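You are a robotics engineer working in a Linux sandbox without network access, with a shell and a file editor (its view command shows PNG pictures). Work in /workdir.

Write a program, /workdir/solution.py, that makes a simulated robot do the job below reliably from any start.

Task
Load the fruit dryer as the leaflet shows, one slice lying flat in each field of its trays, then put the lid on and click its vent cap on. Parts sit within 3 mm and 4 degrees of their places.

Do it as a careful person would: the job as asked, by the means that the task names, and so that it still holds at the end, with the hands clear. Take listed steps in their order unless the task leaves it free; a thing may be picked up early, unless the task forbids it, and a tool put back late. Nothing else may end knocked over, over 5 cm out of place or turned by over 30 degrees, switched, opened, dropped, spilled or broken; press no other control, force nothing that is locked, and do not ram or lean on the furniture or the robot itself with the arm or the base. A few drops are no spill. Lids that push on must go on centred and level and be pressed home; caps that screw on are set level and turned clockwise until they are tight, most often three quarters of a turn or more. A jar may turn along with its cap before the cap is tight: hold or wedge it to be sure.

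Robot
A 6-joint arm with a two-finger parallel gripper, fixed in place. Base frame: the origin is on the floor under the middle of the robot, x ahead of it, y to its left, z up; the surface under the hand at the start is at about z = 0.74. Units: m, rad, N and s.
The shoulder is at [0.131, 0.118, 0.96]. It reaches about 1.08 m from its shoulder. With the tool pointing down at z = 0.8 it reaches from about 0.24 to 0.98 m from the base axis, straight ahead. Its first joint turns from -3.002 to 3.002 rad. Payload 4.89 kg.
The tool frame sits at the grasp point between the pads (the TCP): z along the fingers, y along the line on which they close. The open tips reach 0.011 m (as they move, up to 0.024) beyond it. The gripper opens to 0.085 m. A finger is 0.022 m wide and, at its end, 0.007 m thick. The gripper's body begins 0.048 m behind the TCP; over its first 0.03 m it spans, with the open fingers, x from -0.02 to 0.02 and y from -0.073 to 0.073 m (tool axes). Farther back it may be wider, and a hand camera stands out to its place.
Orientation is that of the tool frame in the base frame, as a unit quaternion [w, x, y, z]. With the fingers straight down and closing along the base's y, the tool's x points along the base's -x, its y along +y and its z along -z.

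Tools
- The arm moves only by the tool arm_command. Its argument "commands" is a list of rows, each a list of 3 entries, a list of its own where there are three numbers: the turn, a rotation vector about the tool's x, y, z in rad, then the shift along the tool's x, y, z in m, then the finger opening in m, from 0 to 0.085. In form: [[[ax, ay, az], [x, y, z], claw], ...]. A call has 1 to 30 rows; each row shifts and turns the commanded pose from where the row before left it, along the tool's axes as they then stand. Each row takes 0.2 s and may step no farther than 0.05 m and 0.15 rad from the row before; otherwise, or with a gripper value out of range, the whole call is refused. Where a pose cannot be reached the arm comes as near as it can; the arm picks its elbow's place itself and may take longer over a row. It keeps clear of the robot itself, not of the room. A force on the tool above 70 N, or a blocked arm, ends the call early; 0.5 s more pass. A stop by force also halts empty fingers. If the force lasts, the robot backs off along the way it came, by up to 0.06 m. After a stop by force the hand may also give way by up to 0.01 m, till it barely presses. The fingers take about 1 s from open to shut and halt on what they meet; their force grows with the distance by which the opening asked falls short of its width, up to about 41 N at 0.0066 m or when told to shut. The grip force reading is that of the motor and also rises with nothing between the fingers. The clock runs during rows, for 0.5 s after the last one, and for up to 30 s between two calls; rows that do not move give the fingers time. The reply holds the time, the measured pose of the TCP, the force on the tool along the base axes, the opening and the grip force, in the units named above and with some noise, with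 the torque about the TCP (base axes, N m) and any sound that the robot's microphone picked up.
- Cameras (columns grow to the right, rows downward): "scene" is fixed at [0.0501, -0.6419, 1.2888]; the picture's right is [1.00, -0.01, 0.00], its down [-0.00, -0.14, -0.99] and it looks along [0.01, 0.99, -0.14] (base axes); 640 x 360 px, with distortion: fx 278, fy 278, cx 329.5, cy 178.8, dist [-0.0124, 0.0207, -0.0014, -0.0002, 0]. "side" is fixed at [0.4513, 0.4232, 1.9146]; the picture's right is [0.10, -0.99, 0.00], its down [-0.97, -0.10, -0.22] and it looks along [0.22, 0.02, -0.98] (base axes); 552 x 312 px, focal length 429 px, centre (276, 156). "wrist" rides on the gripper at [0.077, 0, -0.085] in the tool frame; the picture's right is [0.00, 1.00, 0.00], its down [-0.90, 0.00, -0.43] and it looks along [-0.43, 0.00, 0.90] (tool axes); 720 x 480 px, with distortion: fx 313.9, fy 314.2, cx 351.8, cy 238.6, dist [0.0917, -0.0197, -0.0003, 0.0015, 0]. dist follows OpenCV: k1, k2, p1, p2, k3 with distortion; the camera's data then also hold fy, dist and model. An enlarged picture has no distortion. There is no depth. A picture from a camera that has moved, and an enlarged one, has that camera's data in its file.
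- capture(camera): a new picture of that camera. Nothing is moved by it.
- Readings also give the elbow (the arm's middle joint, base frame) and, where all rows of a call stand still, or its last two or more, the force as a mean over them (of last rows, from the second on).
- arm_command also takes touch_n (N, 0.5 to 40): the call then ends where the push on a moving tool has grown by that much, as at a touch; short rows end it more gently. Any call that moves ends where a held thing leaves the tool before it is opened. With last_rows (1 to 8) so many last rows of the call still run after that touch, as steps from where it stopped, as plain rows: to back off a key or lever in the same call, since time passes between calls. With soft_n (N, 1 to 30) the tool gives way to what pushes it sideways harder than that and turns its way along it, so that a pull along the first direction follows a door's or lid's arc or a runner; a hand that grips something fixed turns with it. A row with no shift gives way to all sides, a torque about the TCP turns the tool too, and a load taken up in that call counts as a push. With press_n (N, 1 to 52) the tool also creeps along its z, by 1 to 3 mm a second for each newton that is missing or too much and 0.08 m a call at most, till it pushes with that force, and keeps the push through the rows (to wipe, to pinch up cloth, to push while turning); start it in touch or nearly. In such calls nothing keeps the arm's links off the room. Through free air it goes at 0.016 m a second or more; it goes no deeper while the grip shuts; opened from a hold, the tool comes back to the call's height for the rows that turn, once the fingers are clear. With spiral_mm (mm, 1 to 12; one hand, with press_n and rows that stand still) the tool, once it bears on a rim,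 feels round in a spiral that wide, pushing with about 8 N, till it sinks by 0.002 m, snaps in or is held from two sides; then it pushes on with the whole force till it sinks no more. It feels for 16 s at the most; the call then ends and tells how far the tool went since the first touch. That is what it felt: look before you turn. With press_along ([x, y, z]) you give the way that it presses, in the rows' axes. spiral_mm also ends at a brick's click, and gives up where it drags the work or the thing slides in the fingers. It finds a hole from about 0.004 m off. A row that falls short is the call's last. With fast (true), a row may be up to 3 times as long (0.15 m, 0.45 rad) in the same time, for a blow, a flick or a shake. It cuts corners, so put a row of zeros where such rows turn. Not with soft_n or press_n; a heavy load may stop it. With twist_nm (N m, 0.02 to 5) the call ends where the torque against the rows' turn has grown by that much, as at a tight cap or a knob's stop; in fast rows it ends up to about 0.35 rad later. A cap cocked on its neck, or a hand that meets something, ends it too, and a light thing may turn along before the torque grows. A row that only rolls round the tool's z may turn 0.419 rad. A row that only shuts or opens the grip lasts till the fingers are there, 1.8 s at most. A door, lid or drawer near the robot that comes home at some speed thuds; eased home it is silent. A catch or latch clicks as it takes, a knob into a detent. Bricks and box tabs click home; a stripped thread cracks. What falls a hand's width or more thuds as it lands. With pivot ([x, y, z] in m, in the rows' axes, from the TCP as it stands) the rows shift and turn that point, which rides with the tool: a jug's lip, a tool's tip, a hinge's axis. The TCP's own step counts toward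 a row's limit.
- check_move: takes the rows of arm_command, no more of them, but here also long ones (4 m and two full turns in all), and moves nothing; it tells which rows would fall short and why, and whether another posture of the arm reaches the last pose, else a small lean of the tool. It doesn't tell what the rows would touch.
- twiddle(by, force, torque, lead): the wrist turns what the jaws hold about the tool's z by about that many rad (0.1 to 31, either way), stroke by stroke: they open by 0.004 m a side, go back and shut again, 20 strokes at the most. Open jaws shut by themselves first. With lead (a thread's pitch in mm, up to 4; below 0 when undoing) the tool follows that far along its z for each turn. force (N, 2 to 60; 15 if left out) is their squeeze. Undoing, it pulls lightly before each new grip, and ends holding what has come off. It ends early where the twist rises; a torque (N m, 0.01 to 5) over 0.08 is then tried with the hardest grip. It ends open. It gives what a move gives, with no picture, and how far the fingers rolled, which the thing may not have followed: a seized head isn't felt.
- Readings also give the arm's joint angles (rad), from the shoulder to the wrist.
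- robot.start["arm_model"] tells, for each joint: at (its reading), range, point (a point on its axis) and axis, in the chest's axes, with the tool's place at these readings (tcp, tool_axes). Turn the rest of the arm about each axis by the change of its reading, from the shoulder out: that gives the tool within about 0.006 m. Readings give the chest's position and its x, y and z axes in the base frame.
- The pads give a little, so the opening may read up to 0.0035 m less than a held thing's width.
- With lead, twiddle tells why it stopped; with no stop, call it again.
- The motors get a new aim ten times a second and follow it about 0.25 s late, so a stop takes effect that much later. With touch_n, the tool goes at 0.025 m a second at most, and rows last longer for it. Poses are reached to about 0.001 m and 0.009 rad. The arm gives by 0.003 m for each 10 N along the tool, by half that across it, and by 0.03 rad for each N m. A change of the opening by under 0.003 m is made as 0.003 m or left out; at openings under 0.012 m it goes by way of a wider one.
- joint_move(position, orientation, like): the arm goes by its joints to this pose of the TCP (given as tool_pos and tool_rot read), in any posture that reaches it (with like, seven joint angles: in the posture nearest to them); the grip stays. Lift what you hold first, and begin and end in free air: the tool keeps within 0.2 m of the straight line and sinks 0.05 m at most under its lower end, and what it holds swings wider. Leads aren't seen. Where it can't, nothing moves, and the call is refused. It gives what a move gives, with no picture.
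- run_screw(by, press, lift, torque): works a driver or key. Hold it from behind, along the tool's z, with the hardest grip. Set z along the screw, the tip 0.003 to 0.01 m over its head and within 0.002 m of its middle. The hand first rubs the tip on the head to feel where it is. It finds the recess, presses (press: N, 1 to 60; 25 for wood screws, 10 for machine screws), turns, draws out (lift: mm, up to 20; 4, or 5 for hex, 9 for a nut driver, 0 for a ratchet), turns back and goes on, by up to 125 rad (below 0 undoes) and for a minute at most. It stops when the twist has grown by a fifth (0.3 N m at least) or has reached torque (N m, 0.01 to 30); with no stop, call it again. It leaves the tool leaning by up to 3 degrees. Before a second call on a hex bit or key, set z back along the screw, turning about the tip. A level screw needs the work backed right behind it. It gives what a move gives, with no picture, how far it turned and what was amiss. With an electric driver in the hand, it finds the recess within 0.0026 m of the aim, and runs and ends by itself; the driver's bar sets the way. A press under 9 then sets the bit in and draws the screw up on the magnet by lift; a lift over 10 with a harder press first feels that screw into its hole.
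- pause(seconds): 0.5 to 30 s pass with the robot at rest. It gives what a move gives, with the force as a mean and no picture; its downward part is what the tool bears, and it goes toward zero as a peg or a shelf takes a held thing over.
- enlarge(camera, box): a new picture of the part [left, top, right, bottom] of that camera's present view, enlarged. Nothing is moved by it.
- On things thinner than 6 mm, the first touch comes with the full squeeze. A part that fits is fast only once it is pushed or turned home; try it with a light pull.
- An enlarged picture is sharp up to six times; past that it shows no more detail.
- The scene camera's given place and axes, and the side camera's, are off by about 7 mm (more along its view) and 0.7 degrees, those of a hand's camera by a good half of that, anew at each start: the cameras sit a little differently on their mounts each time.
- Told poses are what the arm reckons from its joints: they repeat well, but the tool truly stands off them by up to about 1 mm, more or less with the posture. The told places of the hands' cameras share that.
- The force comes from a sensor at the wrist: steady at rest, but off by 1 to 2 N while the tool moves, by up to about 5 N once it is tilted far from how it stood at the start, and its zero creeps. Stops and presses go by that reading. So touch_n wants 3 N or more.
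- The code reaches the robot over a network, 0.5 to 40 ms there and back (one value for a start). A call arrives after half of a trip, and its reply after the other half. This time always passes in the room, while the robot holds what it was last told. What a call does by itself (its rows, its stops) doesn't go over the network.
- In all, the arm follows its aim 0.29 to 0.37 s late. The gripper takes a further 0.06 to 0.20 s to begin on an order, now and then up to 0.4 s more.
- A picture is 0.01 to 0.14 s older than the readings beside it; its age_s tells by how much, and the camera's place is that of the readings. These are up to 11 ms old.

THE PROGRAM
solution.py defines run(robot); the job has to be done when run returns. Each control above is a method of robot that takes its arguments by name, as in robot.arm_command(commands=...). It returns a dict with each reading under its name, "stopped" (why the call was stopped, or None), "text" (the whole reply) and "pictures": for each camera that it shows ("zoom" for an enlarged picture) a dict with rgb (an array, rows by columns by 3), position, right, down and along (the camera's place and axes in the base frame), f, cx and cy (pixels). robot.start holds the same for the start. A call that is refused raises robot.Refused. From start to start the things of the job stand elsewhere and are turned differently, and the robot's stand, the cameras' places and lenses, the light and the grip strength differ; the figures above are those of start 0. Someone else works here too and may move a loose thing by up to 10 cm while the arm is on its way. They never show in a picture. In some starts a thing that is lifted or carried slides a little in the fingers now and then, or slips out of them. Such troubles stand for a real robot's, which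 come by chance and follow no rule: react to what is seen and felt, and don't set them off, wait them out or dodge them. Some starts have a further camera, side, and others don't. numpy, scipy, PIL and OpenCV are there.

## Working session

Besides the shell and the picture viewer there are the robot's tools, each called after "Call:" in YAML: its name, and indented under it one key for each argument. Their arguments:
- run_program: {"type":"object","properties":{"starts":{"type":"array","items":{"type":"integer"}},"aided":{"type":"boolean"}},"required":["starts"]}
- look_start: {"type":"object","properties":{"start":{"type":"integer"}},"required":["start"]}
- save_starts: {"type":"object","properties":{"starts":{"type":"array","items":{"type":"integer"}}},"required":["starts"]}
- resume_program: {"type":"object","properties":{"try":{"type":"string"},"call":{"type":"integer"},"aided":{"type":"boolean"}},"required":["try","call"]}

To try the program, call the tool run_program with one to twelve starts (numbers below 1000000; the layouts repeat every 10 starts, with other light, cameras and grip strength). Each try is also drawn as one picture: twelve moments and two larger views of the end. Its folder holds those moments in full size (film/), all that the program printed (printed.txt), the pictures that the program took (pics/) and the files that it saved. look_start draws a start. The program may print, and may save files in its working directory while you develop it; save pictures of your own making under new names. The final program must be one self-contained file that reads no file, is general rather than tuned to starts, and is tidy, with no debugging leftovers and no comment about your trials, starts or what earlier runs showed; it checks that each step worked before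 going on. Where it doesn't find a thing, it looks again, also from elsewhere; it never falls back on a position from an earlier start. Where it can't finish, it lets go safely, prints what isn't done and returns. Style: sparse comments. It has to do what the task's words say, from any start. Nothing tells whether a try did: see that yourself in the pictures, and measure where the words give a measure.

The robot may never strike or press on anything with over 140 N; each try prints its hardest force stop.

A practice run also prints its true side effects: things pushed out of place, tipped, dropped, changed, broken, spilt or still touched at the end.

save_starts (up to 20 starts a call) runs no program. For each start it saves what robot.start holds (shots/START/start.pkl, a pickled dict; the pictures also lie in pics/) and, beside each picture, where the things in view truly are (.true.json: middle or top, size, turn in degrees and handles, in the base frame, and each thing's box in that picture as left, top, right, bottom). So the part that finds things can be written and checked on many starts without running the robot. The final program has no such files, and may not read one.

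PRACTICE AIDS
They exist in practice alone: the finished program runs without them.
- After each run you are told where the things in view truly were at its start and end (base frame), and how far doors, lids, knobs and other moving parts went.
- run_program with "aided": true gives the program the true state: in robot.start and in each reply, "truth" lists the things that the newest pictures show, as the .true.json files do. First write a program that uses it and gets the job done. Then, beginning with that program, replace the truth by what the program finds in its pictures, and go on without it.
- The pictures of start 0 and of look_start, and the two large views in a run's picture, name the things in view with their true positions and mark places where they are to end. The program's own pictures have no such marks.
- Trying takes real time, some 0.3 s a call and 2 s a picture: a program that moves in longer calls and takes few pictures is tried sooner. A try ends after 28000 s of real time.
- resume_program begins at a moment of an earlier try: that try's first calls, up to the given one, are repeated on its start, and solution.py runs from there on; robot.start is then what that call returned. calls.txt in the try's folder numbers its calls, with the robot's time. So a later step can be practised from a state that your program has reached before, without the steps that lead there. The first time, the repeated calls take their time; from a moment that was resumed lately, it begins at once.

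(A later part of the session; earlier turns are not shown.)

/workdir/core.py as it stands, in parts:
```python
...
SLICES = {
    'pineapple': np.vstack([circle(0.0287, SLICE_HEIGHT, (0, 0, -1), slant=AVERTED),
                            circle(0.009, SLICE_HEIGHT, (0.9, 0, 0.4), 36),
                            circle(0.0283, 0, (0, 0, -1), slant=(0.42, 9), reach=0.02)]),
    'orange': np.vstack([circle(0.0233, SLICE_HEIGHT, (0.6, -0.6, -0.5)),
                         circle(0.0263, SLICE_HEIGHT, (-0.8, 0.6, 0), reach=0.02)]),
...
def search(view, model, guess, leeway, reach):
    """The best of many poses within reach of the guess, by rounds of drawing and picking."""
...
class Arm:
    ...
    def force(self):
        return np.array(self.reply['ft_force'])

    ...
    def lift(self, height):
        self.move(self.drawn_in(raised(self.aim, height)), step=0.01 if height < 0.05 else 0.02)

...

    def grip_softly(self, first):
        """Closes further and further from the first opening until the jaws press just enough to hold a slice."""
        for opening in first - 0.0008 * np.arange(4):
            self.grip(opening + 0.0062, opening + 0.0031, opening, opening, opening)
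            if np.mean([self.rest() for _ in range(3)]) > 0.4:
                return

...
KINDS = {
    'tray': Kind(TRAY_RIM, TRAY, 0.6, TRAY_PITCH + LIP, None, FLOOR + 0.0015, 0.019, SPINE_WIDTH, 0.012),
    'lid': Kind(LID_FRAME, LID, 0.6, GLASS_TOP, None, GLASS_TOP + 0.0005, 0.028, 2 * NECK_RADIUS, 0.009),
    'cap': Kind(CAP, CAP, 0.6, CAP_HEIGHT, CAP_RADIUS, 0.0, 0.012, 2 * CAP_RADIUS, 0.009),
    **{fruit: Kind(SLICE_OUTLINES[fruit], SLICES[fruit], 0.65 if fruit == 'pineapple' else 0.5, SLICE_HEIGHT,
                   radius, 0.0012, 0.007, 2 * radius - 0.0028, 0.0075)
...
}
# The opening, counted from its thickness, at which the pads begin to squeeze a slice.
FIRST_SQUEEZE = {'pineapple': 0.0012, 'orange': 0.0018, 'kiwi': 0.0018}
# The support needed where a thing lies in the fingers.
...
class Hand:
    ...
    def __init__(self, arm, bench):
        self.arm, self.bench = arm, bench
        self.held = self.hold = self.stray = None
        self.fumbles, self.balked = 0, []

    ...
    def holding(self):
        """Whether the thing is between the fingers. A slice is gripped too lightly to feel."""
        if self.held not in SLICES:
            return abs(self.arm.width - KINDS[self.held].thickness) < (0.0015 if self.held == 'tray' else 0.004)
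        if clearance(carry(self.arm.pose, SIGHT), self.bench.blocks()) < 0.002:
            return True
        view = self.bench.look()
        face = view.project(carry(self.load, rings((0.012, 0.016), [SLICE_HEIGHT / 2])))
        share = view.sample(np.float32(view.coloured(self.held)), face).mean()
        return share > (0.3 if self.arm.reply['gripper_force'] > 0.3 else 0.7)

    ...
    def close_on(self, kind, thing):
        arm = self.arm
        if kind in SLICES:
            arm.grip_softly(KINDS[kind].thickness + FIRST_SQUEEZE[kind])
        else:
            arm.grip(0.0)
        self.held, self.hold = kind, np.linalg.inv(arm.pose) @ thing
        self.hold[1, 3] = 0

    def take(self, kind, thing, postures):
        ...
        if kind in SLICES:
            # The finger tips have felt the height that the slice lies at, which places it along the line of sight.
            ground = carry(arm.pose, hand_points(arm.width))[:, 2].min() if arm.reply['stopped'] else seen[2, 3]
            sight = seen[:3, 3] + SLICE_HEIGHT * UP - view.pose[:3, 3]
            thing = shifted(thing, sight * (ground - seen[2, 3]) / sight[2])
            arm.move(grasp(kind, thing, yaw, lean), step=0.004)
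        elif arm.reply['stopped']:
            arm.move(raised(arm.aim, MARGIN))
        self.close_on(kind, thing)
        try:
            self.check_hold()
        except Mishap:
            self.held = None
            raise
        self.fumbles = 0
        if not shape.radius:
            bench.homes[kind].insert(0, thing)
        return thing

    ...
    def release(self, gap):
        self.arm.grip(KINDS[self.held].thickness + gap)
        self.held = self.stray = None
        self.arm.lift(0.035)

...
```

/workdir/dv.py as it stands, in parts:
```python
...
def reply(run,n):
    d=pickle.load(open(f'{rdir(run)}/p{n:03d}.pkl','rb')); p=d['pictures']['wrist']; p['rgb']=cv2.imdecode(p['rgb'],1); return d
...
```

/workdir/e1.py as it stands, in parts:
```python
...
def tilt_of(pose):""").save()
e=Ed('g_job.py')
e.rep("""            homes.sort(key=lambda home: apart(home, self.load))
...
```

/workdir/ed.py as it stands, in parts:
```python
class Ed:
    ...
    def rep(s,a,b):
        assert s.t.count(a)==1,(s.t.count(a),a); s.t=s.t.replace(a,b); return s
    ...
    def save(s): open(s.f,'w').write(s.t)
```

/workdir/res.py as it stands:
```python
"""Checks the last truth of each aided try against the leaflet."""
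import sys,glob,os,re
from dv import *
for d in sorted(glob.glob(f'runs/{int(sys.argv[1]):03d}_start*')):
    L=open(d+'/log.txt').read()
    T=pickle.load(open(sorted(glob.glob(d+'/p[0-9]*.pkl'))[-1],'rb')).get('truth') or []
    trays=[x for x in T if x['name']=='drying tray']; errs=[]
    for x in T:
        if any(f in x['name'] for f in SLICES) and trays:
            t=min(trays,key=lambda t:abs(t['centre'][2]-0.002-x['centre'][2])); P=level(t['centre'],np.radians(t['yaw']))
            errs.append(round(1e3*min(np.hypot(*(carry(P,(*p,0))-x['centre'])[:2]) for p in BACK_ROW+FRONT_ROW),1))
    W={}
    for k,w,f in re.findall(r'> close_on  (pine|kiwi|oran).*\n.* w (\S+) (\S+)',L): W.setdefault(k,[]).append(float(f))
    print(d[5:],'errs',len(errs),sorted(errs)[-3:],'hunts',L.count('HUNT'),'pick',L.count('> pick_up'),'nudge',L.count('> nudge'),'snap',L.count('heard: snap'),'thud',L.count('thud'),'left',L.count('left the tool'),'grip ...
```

Call:
run_program:
  starts: [9,10,13,6,21,17,24,961776]
  aided: true

```text
start 9: the program ran to its end; ended at 681 s after 361 calls; force stops 0; side effects: none; picture: runs/040_start9/film.png
truly, at the start (base frame, m): fruit dryer base middle [0.763, 0.455, 0.771], turned -90.0 degrees; drying tray middle [0.555, 0.718, 0.756], turned -92.0 degrees; pineapple ring middle [0.777, 0.241, 0.757], turned -93.0 degrees; pineapple ring middle [0.689, 0.161, 0.757], turned -26.0 degrees; pineapple ring middle [0.517, 0.086, 0.757], turned 41.0 degrees; pineapple ring middle [0.768, 0.073, 0.757], turned 108.0 degrees; pineapple ring middle [0.609, 0.249, 0.757], turned 175.0 degrees; pineapple ring middle [0.521, 0.17, 0.757], turned -118.0 degrees; drying tray middle [0.767, 0.71, 0.756], turned -90.0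 degrees; orange slice middle [0.684, 0.077, 0.757], turned -93.0 degrees; orange slice middle [0.525, 0.254, 0.757], turned -26.0 degrees; orange slice middle [0.773, 0.157, 0.757], turned 41.0 degrees; kiwi slice middle [0.693, 0.245, 0.757], turned 108.0 degrees; kiwi slice middle [0.6, 0.081, 0.757], turned 175.0 degrees; kiwi slice middle [0.605, 0.165, 0.757], turned -118.0 degrees; dryer lid middle [0.565, 0.439, 0.758], turned -97.0 degrees
truly, at the end (base frame, m): fruit dryer base middle [0.763, 0.455, 0.771], turned -90.0 degrees; drying tray middle [0.768, 0.456, 0.814], turned -90.0 degrees; pineapple ring middle [0.807, 0.383, 0.812], turned -92.0 degrees; pineapple ring middle [0.729, 0.456, 0.812], turned -26.0 degrees; pineapple ring middle [0.807, 0.53, 0.812], turned 41.0 degrees; pineapple ring middle [0.729, 0.381, 0.812], turned 109.0 degrees; pineapple ring middle [0.807, 0.456, 0.812], turned 176.0 degrees; pineapple ring middle [0.73, 0.529, 0.812], turned -119.0 degrees; drying tray middle [0.769, 0.456, 0.842], turned -90.0 degrees; orange slice middle [0.808, 0.456, 0.84], turned -93.0 degrees; orange slice middle [0.808, 0.53, 0.84], turned -26.0 degrees; orange slice middle [0.809, 0.382, 0.84], turned 41.0 degrees; kiwi slice middle [0.73, 0.383, 0.84], turned 108.0 degrees; kiwi slice middle [0.731, 0.529, 0.84], turned 175.0 degrees; kiwi slice middle [0.73, 0.456, 0.84], turned -118.0 degrees; dryer lid middle [0.768, 0.456, 0.872], turned -90.0 degrees
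The dryer is loaded and closed; its cap clicked.
calls {'pic': 87, 'call': 361} real 1046 cpu 48

start 10: the program ran to its end; ended at 825 s after 435 calls; force stops 0; side effects: none; picture: runs/040_start10/film.png
truly, at the start (base frame, m): fruit dryer base middle [0.765, 0.45, 0.771], turned -95.0 degrees; drying tray middle [0.564, 0.706, 0.756], turned -89.0 degrees; pineapple ring middle [0.793, 0.259, 0.757], turned -91.0 degrees; pineapple ring middle [0.708, 0.176, 0.757], turned -24.0 degrees; pineapple ring middle [0.54, 0.093, 0.757], turned 43.0 degrees; pineapple ring middle [0.792, 0.091, 0.757], turned 110.0 degrees; pineapple ring middle [0.625, 0.26, 0.757], turned 177.0 degrees; pineapple ring middle [0.54, 0.177, 0.757], turned -116.0 degrees; drying tray middle [0.764, 0.715, 0.756], turned -89.0 degrees; orange slice middle [0.708, 0.092, 0.757], turned -91.0 degrees; orange slice middle [0.541, 0.261, 0.757], turned -24.0 degrees; orange slice middle [0.792, 0.175, 0.757], turned 43.0 degrees; kiwi slice middle [0.709, 0.26, 0.757], turned 110.0 degrees; kiwi slice middle [0.624, 0.092, 0.757], turned 177.0 degrees; kiwi slice middle [0.624, 0.176, 0.757], turned -116.0 degrees; dryer lid middle [0.568, 0.44, 0.758], turned -90.0 degrees
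truly, at the end (base frame, m): fruit dryer base middle [0.765, 0.45, 0.771], turned -95.0 degrees; drying tray middle [0.77, 0.449, 0.814], turned -95.0 degrees; pineapple ring middle [0.802, 0.371, 0.812], turned -98.0 degrees; pineapple ring middle [0.732, 0.452, 0.812], turned -17.0 degrees; pineapple ring middle [0.817, 0.519, 0.812], turned 51.0 degrees; pineapple ring middle [0.724, 0.378, 0.812], turned 117.0 degrees; pineapple ring middle [0.81, 0.445, 0.812], turned -176.0 degrees; pineapple ring middle [0.739, 0.526, 0.812], turned -109.0 degrees; drying tray middle [0.771, 0.448, 0.842], turned -95.0 degrees; orange slice middle [0.81, 0.445, 0.84], turned -84.0 degrees; orange slice middle [0.817, 0.518, 0.84], turned -18.0 degrees; orange slice middle [0.804, 0.37, 0.84], turned 50.0 degrees; kiwi slice middle [0.726, 0.378, 0.84], turned 117.0 degrees; kiwi slice middle [0.739, 0.525, 0.84], turned -176.0 degrees; kiwi slice middle [0.732, 0.452, 0.84], turned -108.0 degrees; dryer lid middle [0.771, 0.448, 0.872], turned -95.0 degrees
Looking again: the tray caught on something
Looking again: the tray does not lie in the fingers as it should
The dryer is loaded and closed; its cap clicked.
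calls {'pic': 104, 'call': 435} real 1235 cpu 77

start 13: the program ran to its end; ended at 833 s after 434 calls; force stops 0; side effects: none; picture: runs/040_start13/film.png
truly, at the start (base frame, m): fruit dryer base middle [0.76, 0.44, 0.771], turned -90.0 degrees; drying tray middle [0.584, 0.721, 0.756], turned -91.0 degrees; pineapple ring middle [0.76, 0.258, 0.757], turned -90.0 degrees; pineapple ring middle [0.676, 0.174, 0.757], turned -23.0 degrees; pineapple ring middle [0.508, 0.091, 0.757], turned 44.0 degrees; pineapple ring middle [0.76, 0.09, 0.757], turned 111.0 degrees; pineapple ring middle [0.592, 0.258, 0.757], turned 178.0 degrees; pineapple ring middle [0.508, 0.175, 0.757], turned -115.0 degrees; drying tray middle [0.778, 0.713, 0.756], turned -84.0 degrees; orange slice middle [0.676, 0.09, 0.757], turned -90.0 degrees; orange slice middle [0.508, 0.259, 0.757], turned -23.0 degrees; orange slice middle [0.76, 0.174, 0.757], turned 44.0 degrees; kiwi slice middle [0.676, 0.258, 0.757], turned 111.0 degrees; kiwi slice middle [0.592, 0.09, 0.757], turned 178.0 degrees; kiwi slice middle [0.592, 0.174, 0.757], turned -115.0 degrees; dryer lid middle [0.57, 0.441, 0.758], turned -89.0 degrees
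truly, at the end (base frame, m): fruit dryer base middle [0.76, 0.44, 0.771], turned -90.0 degrees; drying tray middle [0.765, 0.44, 0.814], turned -90.0 degrees; pineapple ring middle [0.727, 0.366, 0.812], turned -109.0 degrees; pineapple ring middle [0.727, 0.441, 0.812], turned -23.0 degrees; pineapple ring middle [0.805, 0.514, 0.812], turned 46.0 degrees; pineapple ring middle [0.805, 0.367, 0.812], turned 111.0 degrees; pineapple ring middle [0.805, 0.441, 0.812], turned 178.0 degrees; pineapple ring middle [0.727, 0.514, 0.812], turned -115.0 degrees; drying tray middle [0.766, 0.441, 0.842], turned -90.0 degrees; orange slice middle [0.806, 0.44, 0.84], turned -97.0 degrees; orange slice middle [0.805, 0.515, 0.84], turned -30.0 degrees; orange slice middle [0.805, 0.367, 0.84], turned 37.0 degrees; kiwi slice middle [0.727, 0.367, 0.84], turned 133.0 degrees; kiwi slice middle [0.727, 0.515, 0.84], turned 171.0 degrees; kiwi slice middle [0.728, 0.44, 0.84], turned -121.0 degrees; dryer lid middle [0.765, 0.441, 0.872], turned -90.0 degrees
Looking again: the pineapple does not lie in the fingers as it should
Looking again: the tray does not lie in the fingers as it should
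Looking again: the tray does not lie in the fingers as it should
The dryer is loaded and closed; its cap clicked.
calls {'pic': 114, 'call': 434} real 1237 cpu 94

start 6: the program ran to its end; ended at 785 s after 416 calls; force stops 0; side effects: none; picture: runs/040_start6/film.png
truly, at the start (base frame, m): fruit dryer base middle [0.775, 0.456, 0.771], turned -89.0 degrees; drying tray middle [0.566, 0.722, 0.756], turned -89.0 degrees; pineapple ring middle [0.815, 0.261, 0.757], turned -90.0 degrees; pineapple ring middle [0.73, 0.178, 0.757], turned -23.0 degrees; pineapple ring middle [0.562, 0.096, 0.757], turned 44.0 degrees; pineapple ring middle [0.814, 0.093, 0.757], turned 111.0 degrees; pineapple ring middle [0.647, 0.263, 0.757], turned 178.0 degrees; pineapple ring middle [0.562, 0.18, 0.757], turned -115.0 degrees; drying tray middle [0.774, 0.714, 0.756], turned -89.0 degrees; orange slice middle [0.73, 0.094, 0.757], turned -90.0 degrees; orange slice middle [0.563, 0.264, 0.757], turned -23.0 degrees; orange slice middle [0.814, 0.177, 0.757], turned 44.0 degrees; kiwi slice middle [0.731, 0.262, 0.757], turned 111.0 degrees; kiwi slice middle [0.646, 0.095, 0.757], turned 178.0 degrees; kiwi slice middle [0.646, 0.179, 0.757], turned -115.0 degrees; dryer lid middle [0.579, 0.448, 0.758], turned -93.0 degrees
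truly, at the end (base frame, m): fruit dryer base middle [0.775, 0.456, 0.771], turned -89.0 degrees; drying tray middle [0.78, 0.456, 0.814], turned -89.0 degrees; pineapple ring middle [0.822, 0.382, 0.812], turned -91.0 degrees; pineapple ring middle [0.741, 0.453, 0.812], turned -24.0 degrees; pineapple ring middle [0.817, 0.531, 0.812], turned 44.0 degrees; pineapple ring middle [0.742, 0.38, 0.812], turned 111.0 degrees; pineapple ring middle [0.82, 0.456, 0.812], turned 178.0 degrees; pineapple ring middle [0.739, 0.53, 0.812], turned -116.0 degrees; drying tray middle [0.78, 0.455, 0.842], turned -89.0 degrees; orange slice middle [0.821, 0.456, 0.84], turned -91.0 degrees; orange slice middle [0.819, 0.531, 0.84], turned -24.0 degrees; orange slice middle [0.822, 0.382, 0.84], turned 39.0 degrees; kiwi slice middle [0.743, 0.38, 0.84], turned 106.0 degrees; kiwi slice middle [0.74, 0.529, 0.84], turned 177.0 degrees; kiwi slice middle [0.741, 0.454, 0.84], turned -120.0 degrees; dryer lid middle [0.781, 0.455, 0.872], turned -89.0 degrees
Looking again: the orange does not lie in the fingers as it should
The dryer is loaded and closed; its cap clicked.
calls {'pic': 106, 'call': 416} real 1257 cpu 65

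start 21: the program ran to its end; ended at 661 s after 346 calls; force stops 0; side effects: none; picture: runs/040_start21/film.png
truly, at the start (base frame, m): fruit dryer base middle [0.769, 0.439, 0.771], turned -89.0 degrees; drying tray middle [0.554, 0.72, 0.756], turned -89.0 degrees; pineapple ring middle [0.762, 0.258, 0.757], turned -89.0 degrees; pineapple ring middle [0.68, 0.171, 0.757], turned -22.0 degrees; pineapple ring middle [0.515, 0.083, 0.757], turned 45.0 degrees; pineapple ring middle [0.767, 0.09, 0.757], turned 112.0 degrees; pineapple ring middle [0.594, 0.253, 0.757], turned 179.0 degrees; pineapple ring middle [0.512, 0.167, 0.757], turned -114.0 degrees; drying tray middle [0.775, 0.705, 0.756], turned -99.0 degrees; orange slice middle [0.683, 0.088, 0.757], turned -89.0 degrees; orange slice middle [0.51, 0.251, 0.757], turned -22.0 degrees; orange slice middle [0.764, 0.174, 0.757], turned 45.0 degrees; kiwi slice middle [0.678, 0.255, 0.757], turned 112.0 degrees; kiwi slice middle [0.599, 0.085, 0.757], turned 179.0 degrees; kiwi slice middle [0.596, 0.169, 0.757], turned -114.0 degrees; dryer lid middle [0.568, 0.44, 0.758], turned -90.0 degrees
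truly, at the end (base frame, m): fruit dryer base middle [0.769, 0.439, 0.771], turned -89.0 degrees; drying tray middle [0.773, 0.44, 0.814], turned -89.0 degrees; pineapple ring middle [0.735, 0.366, 0.812], turned -103.0 degrees; pineapple ring middle [0.734, 0.44, 0.812], turned -22.0 degrees; pineapple ring middle [0.811, 0.516, 0.812], turned 46.0 degrees; pineapple ring middle [0.813, 0.367, 0.812], turned 113.0 degrees; pineapple ring middle [0.812, 0.441, 0.812], turned 179.0 degrees; pineapple ring middle [0.732, 0.513, 0.812], turned -114.0 degrees; drying tray middle [0.773, 0.439, 0.842], turned -89.0 degrees; orange slice middle [0.811, 0.44, 0.84], turned -89.0 degrees; orange slice middle [0.811, 0.515, 0.84], turned -22.0 degrees; orange slice middle [0.814, 0.367, 0.84], turned 45.0 degrees; kiwi slice middle [0.735, 0.365, 0.84], turned 126.0 degrees; kiwi slice middle [0.732, 0.513, 0.84], turned 179.0 degrees; kiwi slice middle [0.733, 0.44, 0.84], turned -114.0 degrees; dryer lid middle [0.773, 0.439, 0.872], turned -89.0 degrees
The dryer is loaded and closed; its cap clicked.
calls {'pic': 86, 'call': 346} real 1002 cpu 48

start 17: the program ran to its end; ended at 632 s after 327 calls; force stops 0; side effects: none; picture: runs/040_start17/film.png
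truly, at the start (base frame, m): fruit dryer base middle [0.763, 0.455, 0.771], turned -92.0 degrees; drying tray middle [0.558, 0.717, 0.756], turned -93.0 degrees; pineapple ring middle [0.762, 0.255, 0.757], turned -87.0 degrees; pineapple ring middle [0.683, 0.167, 0.757], turned -20.0 degrees; pineapple ring middle [0.52, 0.073, 0.757], turned 47.0 degrees; pineapple ring middle [0.772, 0.088, 0.757], turned 114.0 degrees; pineapple ring middle [0.594, 0.246, 0.757], turned -179.0 degrees; pineapple ring middle [0.515, 0.157, 0.757], turned -112.0 degrees; drying tray middle [0.775, 0.72, 0.756], turned -89.0 degrees; orange slice middle [0.688, 0.083, 0.757], turned -87.0 degrees; orange slice middle [0.511, 0.241, 0.757], turned -20.0 degrees; orange slice middle [0.767, 0.172, 0.757], turned 47.0 degrees; kiwi slice middle [0.678, 0.251, 0.757], turned 114.0 degrees; kiwi slice middle [0.604, 0.078, 0.757], turned -179.0 degrees; kiwi slice middle [0.599, 0.162, 0.757], turned -112.0 degrees; dryer lid middle [0.566, 0.454, 0.758], turned -91.0 degrees
truly, at the end (base frame, m): fruit dryer base middle [0.763, 0.455, 0.771], turned -92.0 degrees; drying tray middle [0.767, 0.455, 0.814], turned -92.0 degrees; pineapple ring middle [0.804, 0.38, 0.812], turned -87.0 degrees; pineapple ring middle [0.728, 0.457, 0.812], turned -20.0 degrees; pineapple ring middle [0.809, 0.528, 0.812], turned 48.0 degrees; pineapple ring middle [0.727, 0.383, 0.812], turned 114.0 degrees; pineapple ring middle [0.806, 0.453, 0.812], turned -179.0 degrees; pineapple ring middle [0.731, 0.53, 0.812], turned -112.0 degrees; drying tray middle [0.767, 0.455, 0.842], turned -92.0 degrees; orange slice middle [0.806, 0.453, 0.84], turned -86.0 degrees; orange slice middle [0.808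, 0.527, 0.84], turned -20.0 degrees; orange slice middle [0.804, 0.38, 0.84], turned 47.0 degrees; kiwi slice middle [0.726, 0.382, 0.84], turned 114.0 degrees; kiwi slice middle [0.731, 0.53, 0.84], turned -179.0 degrees; kiwi slice middle [0.728, 0.456, 0.84], turned -112.0 degrees; dryer lid middle [0.767, 0.455, 0.872], turned -92.0 degrees
The dryer is loaded and closed; its cap clicked.
calls {'pic': 84, 'call': 327} real 957 cpu 47

start 24: the program ran to its end; ended at 673 s after 364 calls; force stops 0; side effects: none; picture: runs/040_start24/film.png
truly, at the start (base frame, m): fruit dryer base middle [0.767, 0.432, 0.771], turned -86.0 degrees; drying tray middle [0.565, 0.716, 0.756], turned -90.0 degrees; pineapple ring middle [0.798, 0.245, 0.757], turned -90.0 degrees; pineapple ring middle [0.714, 0.161, 0.757], turned -23.0 degrees; pineapple ring middle [0.545, 0.079, 0.757], turned 44.0 degrees; pineapple ring middle [0.797, 0.077, 0.757], turned 111.0 degrees; pineapple ring middle [0.63, 0.246, 0.757], turned 178.0 degrees; pineapple ring middle [0.546, 0.163, 0.757], turned -115.0 degrees; drying tray middle [0.768, 0.692, 0.756], turned -92.0 degrees; orange slice middle [0.713, 0.077, 0.757], turned -90.0 degrees; orange slice middle [0.546, 0.247, 0.757], turned -23.0 degrees; orange slice middle [0.798, 0.161, 0.757], turned 44.0 degrees; kiwi slice middle [0.714, 0.245, 0.757], turned 111.0 degrees; kiwi slice middle [0.629, 0.078, 0.757], turned 178.0 degrees; kiwi slice middle [0.63, 0.162, 0.757], turned -115.0 degrees; dryer lid middle [0.568, 0.445, 0.758], turned -91.0 degrees
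truly, at the end (base frame, m): fruit dryer base middle [0.767, 0.432, 0.771], turned -86.0 degrees; drying tray middle [0.771, 0.432, 0.814], turned -86.0 degrees; pineapple ring middle [0.739, 0.356, 0.812], turned -94.0 degrees; pineapple ring middle [0.732, 0.429, 0.812], turned -28.0 degrees; pineapple ring middle [0.806, 0.51, 0.812], turned 39.0 degrees; pineapple ring middle [0.816, 0.363, 0.812], turned 107.0 degrees; pineapple ring middle [0.811, 0.435, 0.812], turned 174.0 degrees; pineapple ring middle [0.728, 0.504, 0.812], turned -119.0 degrees; drying tray middle [0.771, 0.432, 0.842], turned -85.0 degrees; orange slice middle [0.812, 0.436, 0.84], turned -95.0 degrees; orange slice middle [0.805, 0.509, 0.84], turned -27.0 degrees; orange slice middle [0.817, 0.362, 0.84], turned 39.0 degrees; kiwi slice middle [0.738, 0.355, 0.84], turned 122.0 degrees; kiwi slice middle [0.727, 0.503, 0.84], turned 172.0 degrees; kiwi slice middle [0.732, 0.429, 0.84], turned -119.0 degrees; dryer lid middle [0.772, 0.432, 0.872], turned -85.0 degrees
Looking again: the tray does not lie in the fingers as it should
The dryer is loaded and closed; its cap clicked.
calls {'pic': 93, 'call': 364} real 1034 cpu 58

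start 961776: the program ran to its end; ended at 704 s after 362 calls; force stops 0; side effects: none; picture: runs/040_start961776/film.png
truly, at the start (base frame, m): fruit dryer base middle [0.775, 0.456, 0.771], turned -89.0 degrees; drying tray middle [0.566, 0.722, 0.756], turned -89.0 degrees; pineapple ring middle [0.815, 0.261, 0.757], turned -90.0 degrees; pineapple ring middle [0.73, 0.178, 0.757], turned -23.0 degrees; pineapple ring middle [0.562, 0.096, 0.757], turned 44.0 degrees; pineapple ring middle [0.814, 0.093, 0.757], turned 111.0 degrees; pineapple ring middle [0.647, 0.263, 0.757], turned 178.0 degrees; pineapple ring middle [0.562, 0.18, 0.757], turned -115.0 degrees; drying tray middle [0.774, 0.714, 0.756], turned -89.0 degrees; orange slice middle [0.73, 0.094, 0.757], turned -90.0 degrees; orange slice middle [0.563, 0.264, 0.757], turned -23.0 degrees; orange slice middle [0.814, 0.177, 0.757], turned 44.0 degrees; kiwi slice middle [0.731, 0.262, 0.757], turned 111.0 degrees; kiwi slice middle [0.646, 0.095, 0.757], turned 178.0 degrees; kiwi slice middle [0.646, 0.179, 0.757], turned -115.0 degrees; dryer lid middle [0.579, 0.448, 0.758], turned -93.0 degrees
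truly, at the end (base frame, m): fruit dryer base middle [0.775, 0.456, 0.771], turned -89.0 degrees; drying tray middle [0.779, 0.456, 0.814], turned -89.0 degrees; pineapple ring middle [0.82, 0.384, 0.812], turned -93.0 degrees; pineapple ring middle [0.741, 0.456, 0.812], turned -28.0 degrees; pineapple ring middle [0.817, 0.532, 0.812], turned 39.0 degrees; pineapple ring middle [0.742, 0.382, 0.812], turned 107.0 degrees; pineapple ring middle [0.818, 0.458, 0.812], turned 174.0 degrees; pineapple ring middle [0.739, 0.53, 0.812], turned -120.0 degrees; drying tray middle [0.779, 0.456, 0.842], turned -89.0 degrees; orange slice middle [0.818, 0.458, 0.84], turned -95.0 degrees; orange slice middle [0.817, 0.532, 0.84], turned -28.0 degrees; orange slice middle [0.82, 0.385, 0.84], turned 39.0 degrees; kiwi slice middle [0.742, 0.382, 0.84], turned 106.0 degrees; kiwi slice middle [0.738, 0.529, 0.84], turned 173.0 degrees; kiwi slice middle [0.741, 0.456, 0.84], turned -120.0 degrees; dryer lid middle [0.78, 0.457, 0.872], turned -89.0 degrees
Looking again: the tray does not lie in the fingers as it should
The dryer is loaded and closed; its cap clicked.
calls {'pic': 93, 'call': 362} real 1048 cpu 61
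```

```bash
cd /workdir; python res.py 40 | sed 's/np.float64//g'; python - <<'E'
import glob,re
for d in sorted(glob.glob('runs/040*')):
    L=open(d+'/log.txt').read().split('\n'); print(d)
    for i,l in enumerate(L):
        m=re.match(r'\s*> close_on  (pine|kiwi|oran)',l)
        if m:
            s=[]
            for k in L[i+1:]:
                g=re.search(r'#\d+ t(\S+) n(\d+) .* w (\S+) (\S+)(.*)',k)
                if not g: break
                s.append(('| ' if g.group(2)!='0' else '')+'%.1f/%s%s'%(float(g.group(3))*1e3,g.group(4),'!' if g.group(5) else ''))
            if len(s)>4 and (m.group(1)!='pine' or '!' in ' '.join(s)): print('  ',m.group(1),' '.join(s))
E
for s in 6 10 13 24 961776; do echo "== $s"; grep -n -B16 -m1 -E "^ *! [a-z_]+ Mishap" runs/040_start$s/log.txt | cut -c1-175; done
```

```text
040_start10 errs 12 [(1.3), (1.4), (1.7)] hunts 2 pick 0 nudge 7 snap 1 thud 0 left 1 grip {'pine': (0.1, 3.2), 'kiwi': (0.1, 0.6), 'oran': (0.0, 0.9)}
040_start13 errs 12 [(1.4), (1.4), (1.4)] hunts 4 pick 1 nudge 2 snap 1 thud 0 left 4 grip {'pine': (0.1, 3.4), 'kiwi': (0.4, 1.1), 'oran': (0.2, 0.6)}
040_start17 errs 12 [(0.7), (0.8), (1.7)] hunts 0 pick 0 nudge 2 snap 1 thud 0 left 0 grip {'pine': (0.0, 2.7), 'kiwi': (0.4, 0.9), 'oran': (0.5, 0.9)}
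040_start21 errs 12 [(1.4), (1.5), (2.0)] hunts 0 pick 0 nudge 3 snap 1 thud 0 left 1 grip {'pine': (0.0, 2.8), 'kiwi': (0.6, 1.0), 'oran': (0.5, 0.8)}
040_start24 errs 12 [(1.9), (2.2), (2.3)] hunts 1 pick 0 nudge 2 snap 1 thud 0 left 1 grip {'pine': (0.1, 3.3), 'kiwi': (0.2, 0.9), 'oran': (0.5, 0.9)}
040_start6 errs 12 [(1.9), (2.0), (2.3)] hunts 3 pick 0 nudge 5 snap 1 thud 0 left 4 grip {'pine': (0.0, 2.9), 'kiwi': (0.2, 0.6), 'oran': (0.3, 1.1)}
040_start9 errs 12 [(1.0), (1.4), (1.4)] hunts 0 pick 0 nudge 4 snap 1 thud 0 left 3 grip {'pine': (0.2, 2.2), 'kiwi': (0.0, 0.5), 'oran': (0.3, 1.3)}
040_start961776 errs 12 [(1.4), (1.5), (2.4)] hunts 1 pick 0 nudge 3 snap 1 thud 0 left 1 grip {'pine': (0.0, 2.0), 'kiwi': (0.6, 1.3), 'oran': (0.8, 1.1)}
runs/040_start10
   pine | 63.3/0.9! 57.3/3.0 57.3/2.6 57.3/2.1 57.3/2.7
   kiwi | 45.2/0.1 45.2/0.1 45.2/0.1 45.2/0.0 | 44.5/1.1 44.5/1.4 44.5/1.2 44.5/0.5
   oran | 55.3/0.4 55.3/0.0 55.3/0.1 55.3/0.3 | 54.5/1.2 54.5/1.3 54.5/1.1 54.5/1.3
   kiwi | 45.2/0.6 45.2/0.1 45.2/0.2 45.2/0.3 | 44.5/0.2 44.5/0.8 44.5/0.5 44.5/0.5
   oran | 55.3/0.0 55.3/0.0 55.3/0.0 55.3/0.0 | 54.5/0.7 54.5/0.9 54.5/1.1 54.5/0.9
   kiwi | 45.2/0.1 45.2/0.0 45.2/0.1 45.2/0.1 | 44.5/0.6 44.5/0.6 44.5/1.3 44.5/0.3
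runs/040_start13
   oran | 55.6/0.6 55.6/0.7 55.6/0.2 55.6/0.1 | 54.9/1.4 54.9/0.8 54.9/0.6 54.9/1.3
   oran | 55.6/0.4 55.6/0.0 55.6/0.0 55.6/0.2 | 54.3/0.0! 54.3/0.0 54.3/0.0 54.3/0.1 54.3/0.0 | 54.1/0.8 54.1/1.4 54.1/0.9 54.1/0.7
   kiwi | 45.2/0.4 45.2/0.1 45.2/0.4 45.2/0.6 | 44.5/0.5 44.5/0.2 44.5/0.6 44.5/0.1 | 43.7/0.8 43.7/0.8 43.7/1.1 43.7/1.1
runs/040_start17
runs/040_start21
   pine | 57.6/2.6! 57.6/3.0 57.6/2.6 57.6/2.6 57.6/2.4
   kiwi | 45.4/0.7 45.4/0.3 45.4/0.4 45.4/0.3 | 44.3/0.5 44.3/0.5 44.3/1.1 44.3/0.1
runs/040_start24
   kiwi | 45.2/0.2 45.2/0.4 45.2/0.2 45.2/0.5 | 44.8/0.6 44.8/0.8 44.4/0.7 44.4/0.8
runs/040_start6
   pine | 57.8/2.9! 57.8/2.8 57.8/2.9 57.8/2.8 57.8/2.4
   oran | 55.4/0.8 55.4/0.4 55.4/0.4 55.4/0.2 | 60.7/1.6! 54.8/2.2 54.8/1.8 54.8/2.0 54.8/2.0
   oran | 55.4/1.1 55.4/0.1 55.4/0.6 55.4/0.2 | 55.1/2.0! 54.8/1.6 54.8/1.6 55.1/1.5 55.1/1.4
   oran | 55.4/0.3 55.4/0.2 55.4/0.0 55.4/0.8 | 54.1/0.1! 54.5/0.3 54.5/0.1 54.5/0.3 54.5/0.0 | 53.5/1.2 53.5/1.5 53.5/0.5 53.5/1.4
runs/040_start9
   pine | 57.6/2.2! 57.6/2.3 57.6/1.7 57.6/2.0 57.6/1.7
   kiwi | 45.4/0.0 45.4/0.6 45.4/0.4 45.4/0.2 | 44.8/0.2! 44.8/0.8 44.8/0.5 44.8/0.9 44.8/0.3
   kiwi | 46.1/0.4 46.1/0.3 46.1/0.4 46.1/0.2 | 44.8/0.1! 45.1/0.2 45.1/0.5 45.1/0.1 44.8/0.3 | 43.2/1.4 43.2/1.3 43.2/1.3 43.2/1.1
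runs/040_start961776
   pine | 63.6/1.1! 57.6/2.4 57.6/2.9 57.6/2.7 57.6/3.1
== 6
1537-        #250 t469.1 n0 [0.7305, 0.0939, 0.775] F [-1.0, -0.6, 0.5] w 0.0554 0.2
1538-        #251 t471.5 n5 [0.7305, 0.0939, 0.7754] F [-1.1, -0.6, 0.6] w 0.0607 1.6 stopped in row 5: the held thing left the tool; the commanded pose is now the measured on
1539-        #252 t473.0 n0 [0.7305, 0.0939, 0.7756] F [-0.8, -0.8, 1.4] w 0.0548 2.2
1540-        #253 t474.5 n0 [0.7305, 0.0939, 0.7756] F [-0.9, -0.6, 1.5] w 0.0548 1.8
1541-        #254 t476.0 n0 [0.7305, 0.0939, 0.7756] F [-1.0, -0.8, 1.5] w 0.0548 2.0
1542-        #255 t477.5 n0 [0.7305, 0.0939, 0.7756] F [-0.8, -0.8, 1.4] w 0.0548 2.0
1543-      > check_hold 
1544-        #256 PIC 63
1545-        fit V63 120 [0.7302 0.0935 0.7526 y44.6 t0.0] -> [0.7302 0.0933 0.7524 y44.6 t0.9] sup 0.97 sp 0.15
1546-        fit V63 120 [0.7302 0.0935 0.7526 y44.6 t0.0] -> [0.7300 0.0929 0.7529 y44.6 t0.8] sup 1.00 sp 0.16
1547-      < check_hold = V63
1548-    < take = [0.7299 0.0938 0.7526 y44.6 t0.0]
1549-    > carry_to  [0.8189 0.4570 0.8350 y44.6 t0.0]
1550-      #257 t483.9 n28 [0.8182, 0.4577, 0.898] F [-0.5, -0.8, 0.9] w 0.0541 0.0
1551-      > check_hold 
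1552-        #258 PIC 64
1553:      ! check_hold Mishap('the orange does not lie in the fingers as it should')
== 10
500-    < check_hold = V16
501-  < take = [0.5653 0.7056 0.7401 y91.3 t0.0]
502-  > carry_to  [0.7703 0.4489 0.7982 y84.5 t0.0]
503-    #35 t74.3 n22 [0.7704, 0.4491, 0.8544] F [0.2, 0.6, -1.5] w 0.0047 38.6
504-    > check_hold 
505-      #36 PIC 17
506-      fit V17 1134 [0.7711 0.4494 0.8195 y85.0 t0.2] -> [0.7716 0.4492 0.8193 y85.1 t0.3] sup 1.00 sp 0.05
507-      > holding 
508-      < holding = True
509-    < check_hold = V17
510-  < carry_to = V17
511-  > set_down  [0.7703 0.4489 0.7982 y84.5 t0.0]
512-    > lower_onto  [0.7703 0.4489 0.7982 y84.5 t0.0] 0.0040
513-        #37 t77.1 n14 [0.7707, 0.4489, 0.8365] F [0.2, 0.5, -1.3] w 0.0047 38.4 stopped in row 11: the force on the tool changed by as much as was asked; the commanded pos
514-      < lower  [0.7693 0.4487 0.8333 y-95.5 t179.8] 0.0040 = 0.0032
515-    < lower_onto = 0.0032
516:  ! set_down Mishap('the tray caught on something')
== 13
994-      #147 t288.1 n2 [0.76, 0.2578, 0.7746] F [-0.2, -0.3, -0.1] w 0.0699 0.2
995-      > close_on  pineapple [0.7604 0.2577 0.7523 y57.3 t0.0]
996-        #148 t290.0 n5 [0.7598, 0.258, 0.7737] F [0.2, -0.1, 0.0] w 0.0577 2.6
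997-        #149 t291.5 n0 [0.7598, 0.258, 0.7737] F [0.2, -0.4, -0.1] w 0.0577 2.1
998-        #150 t293.1 n0 [0.7598, 0.2581, 0.7737] F [0.2, -0.3, -0.1] w 0.0577 2.3
999-        #151 t294.6 n0 [0.7598, 0.2581, 0.7737] F [-0.1, -0.4, 0.0] w 0.0577 2.0
1000-      > check_hold 
1001-        #152 PIC 42
1002-        fit V42 156 [0.7599 0.2581 0.7523 y57.3 t0.0] -> [0.7602 0.2579 0.7521 y57.3 t1.4] sup 1.00 sp 0.16
1003-        fit V42 156 [0.7599 0.2581 0.7523 y57.3 t0.0] -> [0.7601 0.2577 0.7525 y57.3 t1.2] sup 0.97 sp 0.16
1004-      < check_hold = V42
1005-    < take = [0.7604 0.2577 0.7523 y57.3 t0.0]
1006-    > carry_to  [0.7266 0.3669 0.8065 y42.9 t0.0]
1007-      #153 t296.0 n13 [0.7567, 0.2699, 0.8282] F [-0.3, -0.5, 0.2] w 0.0567 0.1 stopped in row 5: the held thing left the tool; the commanded pose is now the measured one
1008-      > check_hold 
1009-        #154 PIC 43
1010:      ! check_hold Mishap('the pineapple does not lie in the fingers as it should')
== 24
489-    < lower  [0.5650 0.7160 0.7752 y-90.6 t180.0] 0.0000 = -0.0003
490-    > close_on  tray [0.5650 0.7160 0.7397 y89.4 t0.0]
491-      #33 t72.3 n1 [0.5646, 0.7161, 0.7749] F [-0.4, -1.7, 1.5] w 0.0048 36.2
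492-    > check_hold 
493-      #34 PIC 16
494-      fit V16 1134 [0.5645 0.7160 0.7397 y89.4 t0.0] -> [0.5645 0.7161 0.7399 y89.5 t0.0] sup 1.00 sp 0.05
495-      > holding 
496-      < holding = True
497-    < check_hold = V16
498-  < take = [0.5650 0.7160 0.7397 y89.4 t0.0]
499-  > carry_to  [0.7716 0.4323 0.7978 y94.2 t0.0]
500-    #35 t74.8 n23 [0.5906, 0.6804, 0.8371] F [-0.9, -1.1, 0.7] w 0.0 30.4 stopped in row 10: the held thing left the tool; the commanded pose is now the measured one
501-    > check_hold 
502-      #36 PIC 17
503-      fit V17 1134 [0.5906 0.6804 0.8021 y89.9 t0.1] -> [0.5889 0.6766 0.8029 y89.3 t6.9] sup 0.58 sp 0.06
504-      fit V17 1134 [0.5893 0.7043 0.8036 y89.3 t6.9] -> [0.5894 0.7043 0.8036 y89.2 t7.1] sup 0.52 sp 0.10
505:    ! check_hold Mishap('the tray does not lie in the fingers as it should')
== 961776
482-> stack_up  tray
483-  > next_loose  tray
484-  < next_loose = [0.5658 0.7224 0.7404 y90.6 t0.0]
485-  > take  tray [0.5658 0.7224 0.7404 y90.6 t0.0] ((1.5818 0.0000) (4.7234 0.0000) (1.5818 0.1000))
486-    #29 t66.3 n13 [0.5658, 0.7224, 0.8753] F [0.1, -0.7, 0.5] w 0.0297 0.1
487-    #30 PIC 15
488-    fit V15 1134 [0.5658 0.7224 0.7404 y90.6 t0.0] -> [0.5661 0.7228 0.7403 y90.6 t0.1] sup 1.00 sp 0.08
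489-    #31 t67.8 n3 [0.5668, 0.7226, 0.8148] F [0.5, -0.7, 0.2] w 0.0297 0.0
490-      #32 t71.1 n12 [0.5667, 0.7225, 0.7782] F [-0.9, 0.5, 0.6] w 0.0297 0.2 stopped in row 12: the force on the tool changed by as much as was asked; the commanded pose n
491-    < lower  [0.5661 0.7228 0.7758 y-89.4 t180.0] 0.0000 = 0.0024
492-    #33 t72.3 n2 [0.5669, 0.7227, 0.7791] F [-0.4, 0.1, -0.4] w 0.0297 0.1
493-    > close_on  tray [0.5661 0.7228 0.7403 y90.6 t0.0]
494-      #34 t73.6 n1 [0.5669, 0.7227, 0.7791] F [-1.2, -0.3, 0.2] w 0.0 36.0
495-    > check_hold 
496-      #35 PIC 16
497-      fit V16 1134 [0.5671 0.7228 0.7403 y90.6 t0.0] -> [0.5635 0.7206 0.7416 y88.6 t1.5] sup 0.22 sp 0.13
498:    ! check_hold Mishap('the tray does not lie in the fingers as it should')
```

```bash
cd /workdir && sed -n '/Mishap(.the orange does not/,$p' runs/040_start6/log.txt | grep -E "HUNT|> (recover|lay|pick|find)|Mishap" | cut -c1-200 | head -12; python - <<'E'
import glob,re,numpy as np
from collections import Counter
for r in ('028','029','030','031','038','039','040'):
    C=Counter(); n=0
    for d in sorted(glob.glob(f'runs/{r}*')):
        try: L=open(d+'/log.txt').read()
        except: continue
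        n+=1
        for f,p in re.findall(r'> nudge  (\w+) \[.*\] (\(.*\))',L): C[f]+=1
    print(r,n,dict(C))
E
grep -n -A14 "> set_down" runs/040_start10/log.txt | sed -n 1,3p >/dev/null; sed -n '516,560p' runs/040_start10/log.txt | cut -c1-170
```

```text
      ! check_hold Mishap('the orange does not lie in the fingers as it should')
    ! carry_to Mishap('the orange does not lie in the fingers as it should')
  ! lay Mishap('the orange does not lie in the fingers as it should')
! fill Mishap('the orange does not lie in the fingers as it should')
> recover  orange [0.8179 0.4573 0.8750 y44.6 t0.0]
  > find_stray  orange [0.8179 0.4573 0.8750 y44.6 t0.0]
    HUNT orange [66, 67, 68, 69] [0.8185 0.5312 0.8351 y170.2 t1.0] -0.4144006147601085 marks [[0.63, 0.71, 0.8, 0.78], [0.0, 0.0, 0.0, 0.0]] truth (0.0004 (0.8180 0.5310 0.8400) 0) cpu 5
    HUNT orange [70, 71, 72, 73, 74] [0.7410 0.1357 0.7503 y-176.4 t0.4] 0.5870749302533768 marks [[0.79, 0.8, 0.0, 0.0, 0.42], [0.56, 0.57, 0.0, 0.0, -0.4]] truth (0.0020 (0.7400 0.1360 0.7570) 0) cp
    HUNT orange [75, 76, 77, 78] [0.7410 0.1357 0.7513 y-95.2 t0.5] 1.3535133939786828 marks [[0.82, 0.82, 0.81, 0.9], [0.6, 0.64, 0.58, 0.1]] truth (0.0013 (0.7400 0.1360 0.7570) 0) cpu 4
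  > lay  orange (0.0000 0.0390)
  > lay  kiwi (0.0000 -0.0390)
  > lay  orange (0.0740 0.0390)
028 12 {'pineapple': 3, 'kiwi': 1, 'orange': 3}
029 12 {'orange': 4, 'pineapple': 12, 'kiwi': 3}
030 12 {'pineapple': 21, 'kiwi': 3, 'orange': 1}
031 10 {'pineapple': 20, 'kiwi': 4, 'orange': 2}
038 8 {'pineapple': 7, 'orange': 3, 'kiwi': 2}
039 8 {'pineapple': 13, 'kiwi': 4, 'orange': 5}
040 8 {'pineapple': 16, 'kiwi': 7, 'orange': 5}
  ! set_down Mishap('the tray caught on something')
! stack_up Mishap('the tray caught on something')
> let_go 
  > holding 
  < holding = True
  > put_back 
    > resting_pose 
    < resting_pose = [0.5643 0.7052 0.7751 y-88.8 t179.8]
    #38 t81.9 n21 [0.5635, 0.7051, 0.8135] F [0.6, 0.1, -1.2] w 0.0047 38.5
      #39 t86.0 n23 [0.5639, 0.706, 0.7755] F [-0.1, -0.8, 1.0] w 0.0047 39.0 stopped in row 18: the force on the tool changed by as much as was asked; the commanded pose
    < lower  [0.5643 0.7052 0.7751 y-88.8 t179.8] 0.0100 = 0.0004
    > release  0.0140
      #40 t87.0 n1 [0.5639, 0.706, 0.7755] F [0.0, 0.6, 0.3] w 0.0187 0.1
      #41 t88.4 n4 [0.5639, 0.7054, 0.8098] F [-0.1, -0.1, 0.0] w 0.0187 0.0
  #42 t89.4 n1 [0.5639, 0.7055, 0.8098] F [0.2, 0.1, 0.0] w 0.024 0.0
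  #43 t91.0 n5 [0.5638, 0.7056, 0.8579] F [0.7, 0.5, -0.2] w 0.024 0.0
  #44 t92.5 n1 [0.5637, 0.7056, 0.8578] F [0.6, 0.7, -0.3] w 0.0853 0.2
> recover  tray [0.5651 0.7064 0.7404 y91.6 t0.3]
  > find_stray  tray [0.5651 0.7064 0.7404 y91.6 t0.3]
    #45 t94.5 n7 [0.6602, 0.5911, 1.0668] F [0.0, 0.8, 0.5] w 0.0853 0.1
    #46 PIC 18
    #47 t97.4 n11 [0.5064, 0.6211, 1.0854] F [0.2, 0.2, 0.9] w 0.0853 0.0
    #48 PIC 19
    #49 t100.2 n11 [0.4532, 0.7451, 1.0795] F [0.0, 0.2, 0.8] w 0.0853 0.0
    #50 PIC 20
    #51 t103.1 n11 [0.543, 0.6737, 1.0995] F [-0.6, 0.5, -0.1] w 0.0853 0.0
    #52 PIC 21
    HUNT tray [18, 19, 20, 21] [0.5648 0.7059 0.7399 y91.6 t0.2] 0.7738315413314738 marks [[0.66, 0.73, 0.75, 0.86], [0.0, 0.0, 0.0, 0.0]] truth (0.0009 (0.5640 0.7060 0.
  < find_stray = [0.5648 0.7059 0.7399 y91.6 t0.2]
  > lies_free  tray [0.5648 0.7059 0.7399 y91.6 t0.2]
  < lies_free = True
> view_stack 
  #53 t120.8 n10 [0.7989, 0.4491, 0.9532] F [0.1, 0.0, -0.2] w 0.0853 0.0
  #54 PIC 22
  > follow_stack  V22
    fit V22 688 [0.7703 0.4489 0.7402 y-95.5 t0.0] -> [0.7705 0.4487 0.7404 y-95.5 t0.0] sup 1.00 sp 0.11
  < follow_stack = True
< view_stack = V22
> stack_up  tray
  > next_loose  tray
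  < next_loose = [0.5648 0.7059 0.7399 y91.6 t0.0]
  > take  tray [0.5648 0.7059 0.7399 y91.6 t0.0] ((1.5990 0.0000) (4.7406 0.0000) (1.5990 0.1000))
    #55 t125.0 n13 [0.5648, 0.7051, 0.8762] F [-0.1, 0.2, -0.1] w 0.0285 0.1
    #56 PIC 23
    fit V23 1134 [0.5648 0.7059 0.7399 y91.6 t0.0] -> [0.5648 0.7061 0.7401 y91.6 t0.1] sup 1.00 sp 0.08
```

```bash
cd /workdir && python - <<'E'
from ed import Ed
Ed('d_things.py').rep("""# The opening, counted from its thickness, at which the pads begin to squeeze a slice.
FIRST_SQUEEZE = {'pineapple': 0.0012, 'orange': 0.0018, 'kiwi': 0.0018}""",
"""# The first opening to try on a slice, counted from its thickness, and the force that is enough to hold it.
SOFT_GRIPS = {'pineapple': (0.0012, 0.7), 'orange': (0.0018, 0.15), 'kiwi': (0.0016, 0.2)}""").save()
Ed('c_arm.py').rep('''    def grip_softly(self, first):
        """Closes further and further from the first opening until the jaws press just enough to hold a slice."""
        for opening in first - 0.0008 * np.arange(4):''','''    def grip_softly(self, first, enough):
        """Closes further and further from the first opening until the jaws, at rest, press with enough force."""
        for opening in first - 0.0006 * np.arange(5):''').rep("for _ in range(3)]) > 0.4:","for _ in range(3)]) > enough:").save()
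Ed('g_job.py').rep("""            arm.grip_softly(KINDS[kind].thickness + FIRST_SQUEEZE[kind])
""","""            # The fruit bruises easily, so the grip only grows tighter where light ones have failed.
            first, enough = SOFT_GRIPS[kind]
            arm.grip_softly(KINDS[kind].thickness + first - 0.0004 * np.clip(self.squeezes - 1, 0, 6), enough)
            self.squeezes += 1
""").rep("self.fumbles, self.balked = 0, []","self.fumbles, self.squeezes, self.balked = 0, 0, []").rep("""        self.close_on(kind, thing)
        try:
""","""        self.close_on(kind, thing)
        if kind in SLICES:
            arm.lift(0.015)
        try:
""").rep("""        self.held = self.stray = None
        eased =""","""        self.held, self.stray, self.squeezes = None, None, 0
        eased =""").rep("self.arm.reply['gripper_force'] > 0.3 else","self.arm.reply['gripper_force'] > 0.15 else").save()
E
python build.py dbg.py; awk 'length>120' core.py; cat x_drop.py | head -60
```

```text
# ---- practice drops
_P = dict(pineapple=0.2, orange=0.2, kiwi=0.2, tray=0.1, lid=0.1, cap=0.5)
_MAX = dict(pineapple=3, orange=2, kiwi=2, tray=2, lid=2, cap=2)
_LATE = 0.15
_ARM = [None]; _CNT = {}
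_RND = np.random.default_rng(int(_tm.time() * 1e6) % 2**31)
_carry_to = Hand.carry_to
def _ct(self, target):
    k = self.held
    if _RND.random() < _P[k] and _CNT.get(k, 0) < _MAX[k]:
        _CNT[k] = _CNT.get(k, 0) + 1; _ARM[0] = (k, self.arm.width)
    return _carry_to(self, target)
Hand.carry_to = _ct
_ga = _Spy.__getattr__
def _ga2(s, name):
    f = _ga(s, name)
    if name != 'arm_command' or _ARM[0] is None: return f
    def call(commands, **k):
        kind, w = _ARM[0]; _ARM[0] = None; n = len(commands); op = commands[0][2]
        i = int(_RND.uniform(_LATE, 1) * n) - 1
        rows = commands[:i] + [[a, b, w + 0.016] for a, b, _ in commands[i:i + 3]]
        rows = (rows + [[[0, 0, 0], [0, 0, 0], w + 0.016]] * 3)[:min(i + 4, 30)]
        _log('DROP', kind, i, n)
        r = f(commands=rows, **k)
        if not r['stopped']:
            r = f(commands=[[[0, 0, 0], [0, 0, 0], op]])
            r['stopped'] = 'the held thing left the tool'
        return r
    return call
_Spy.__getattr__ = _ga2
```

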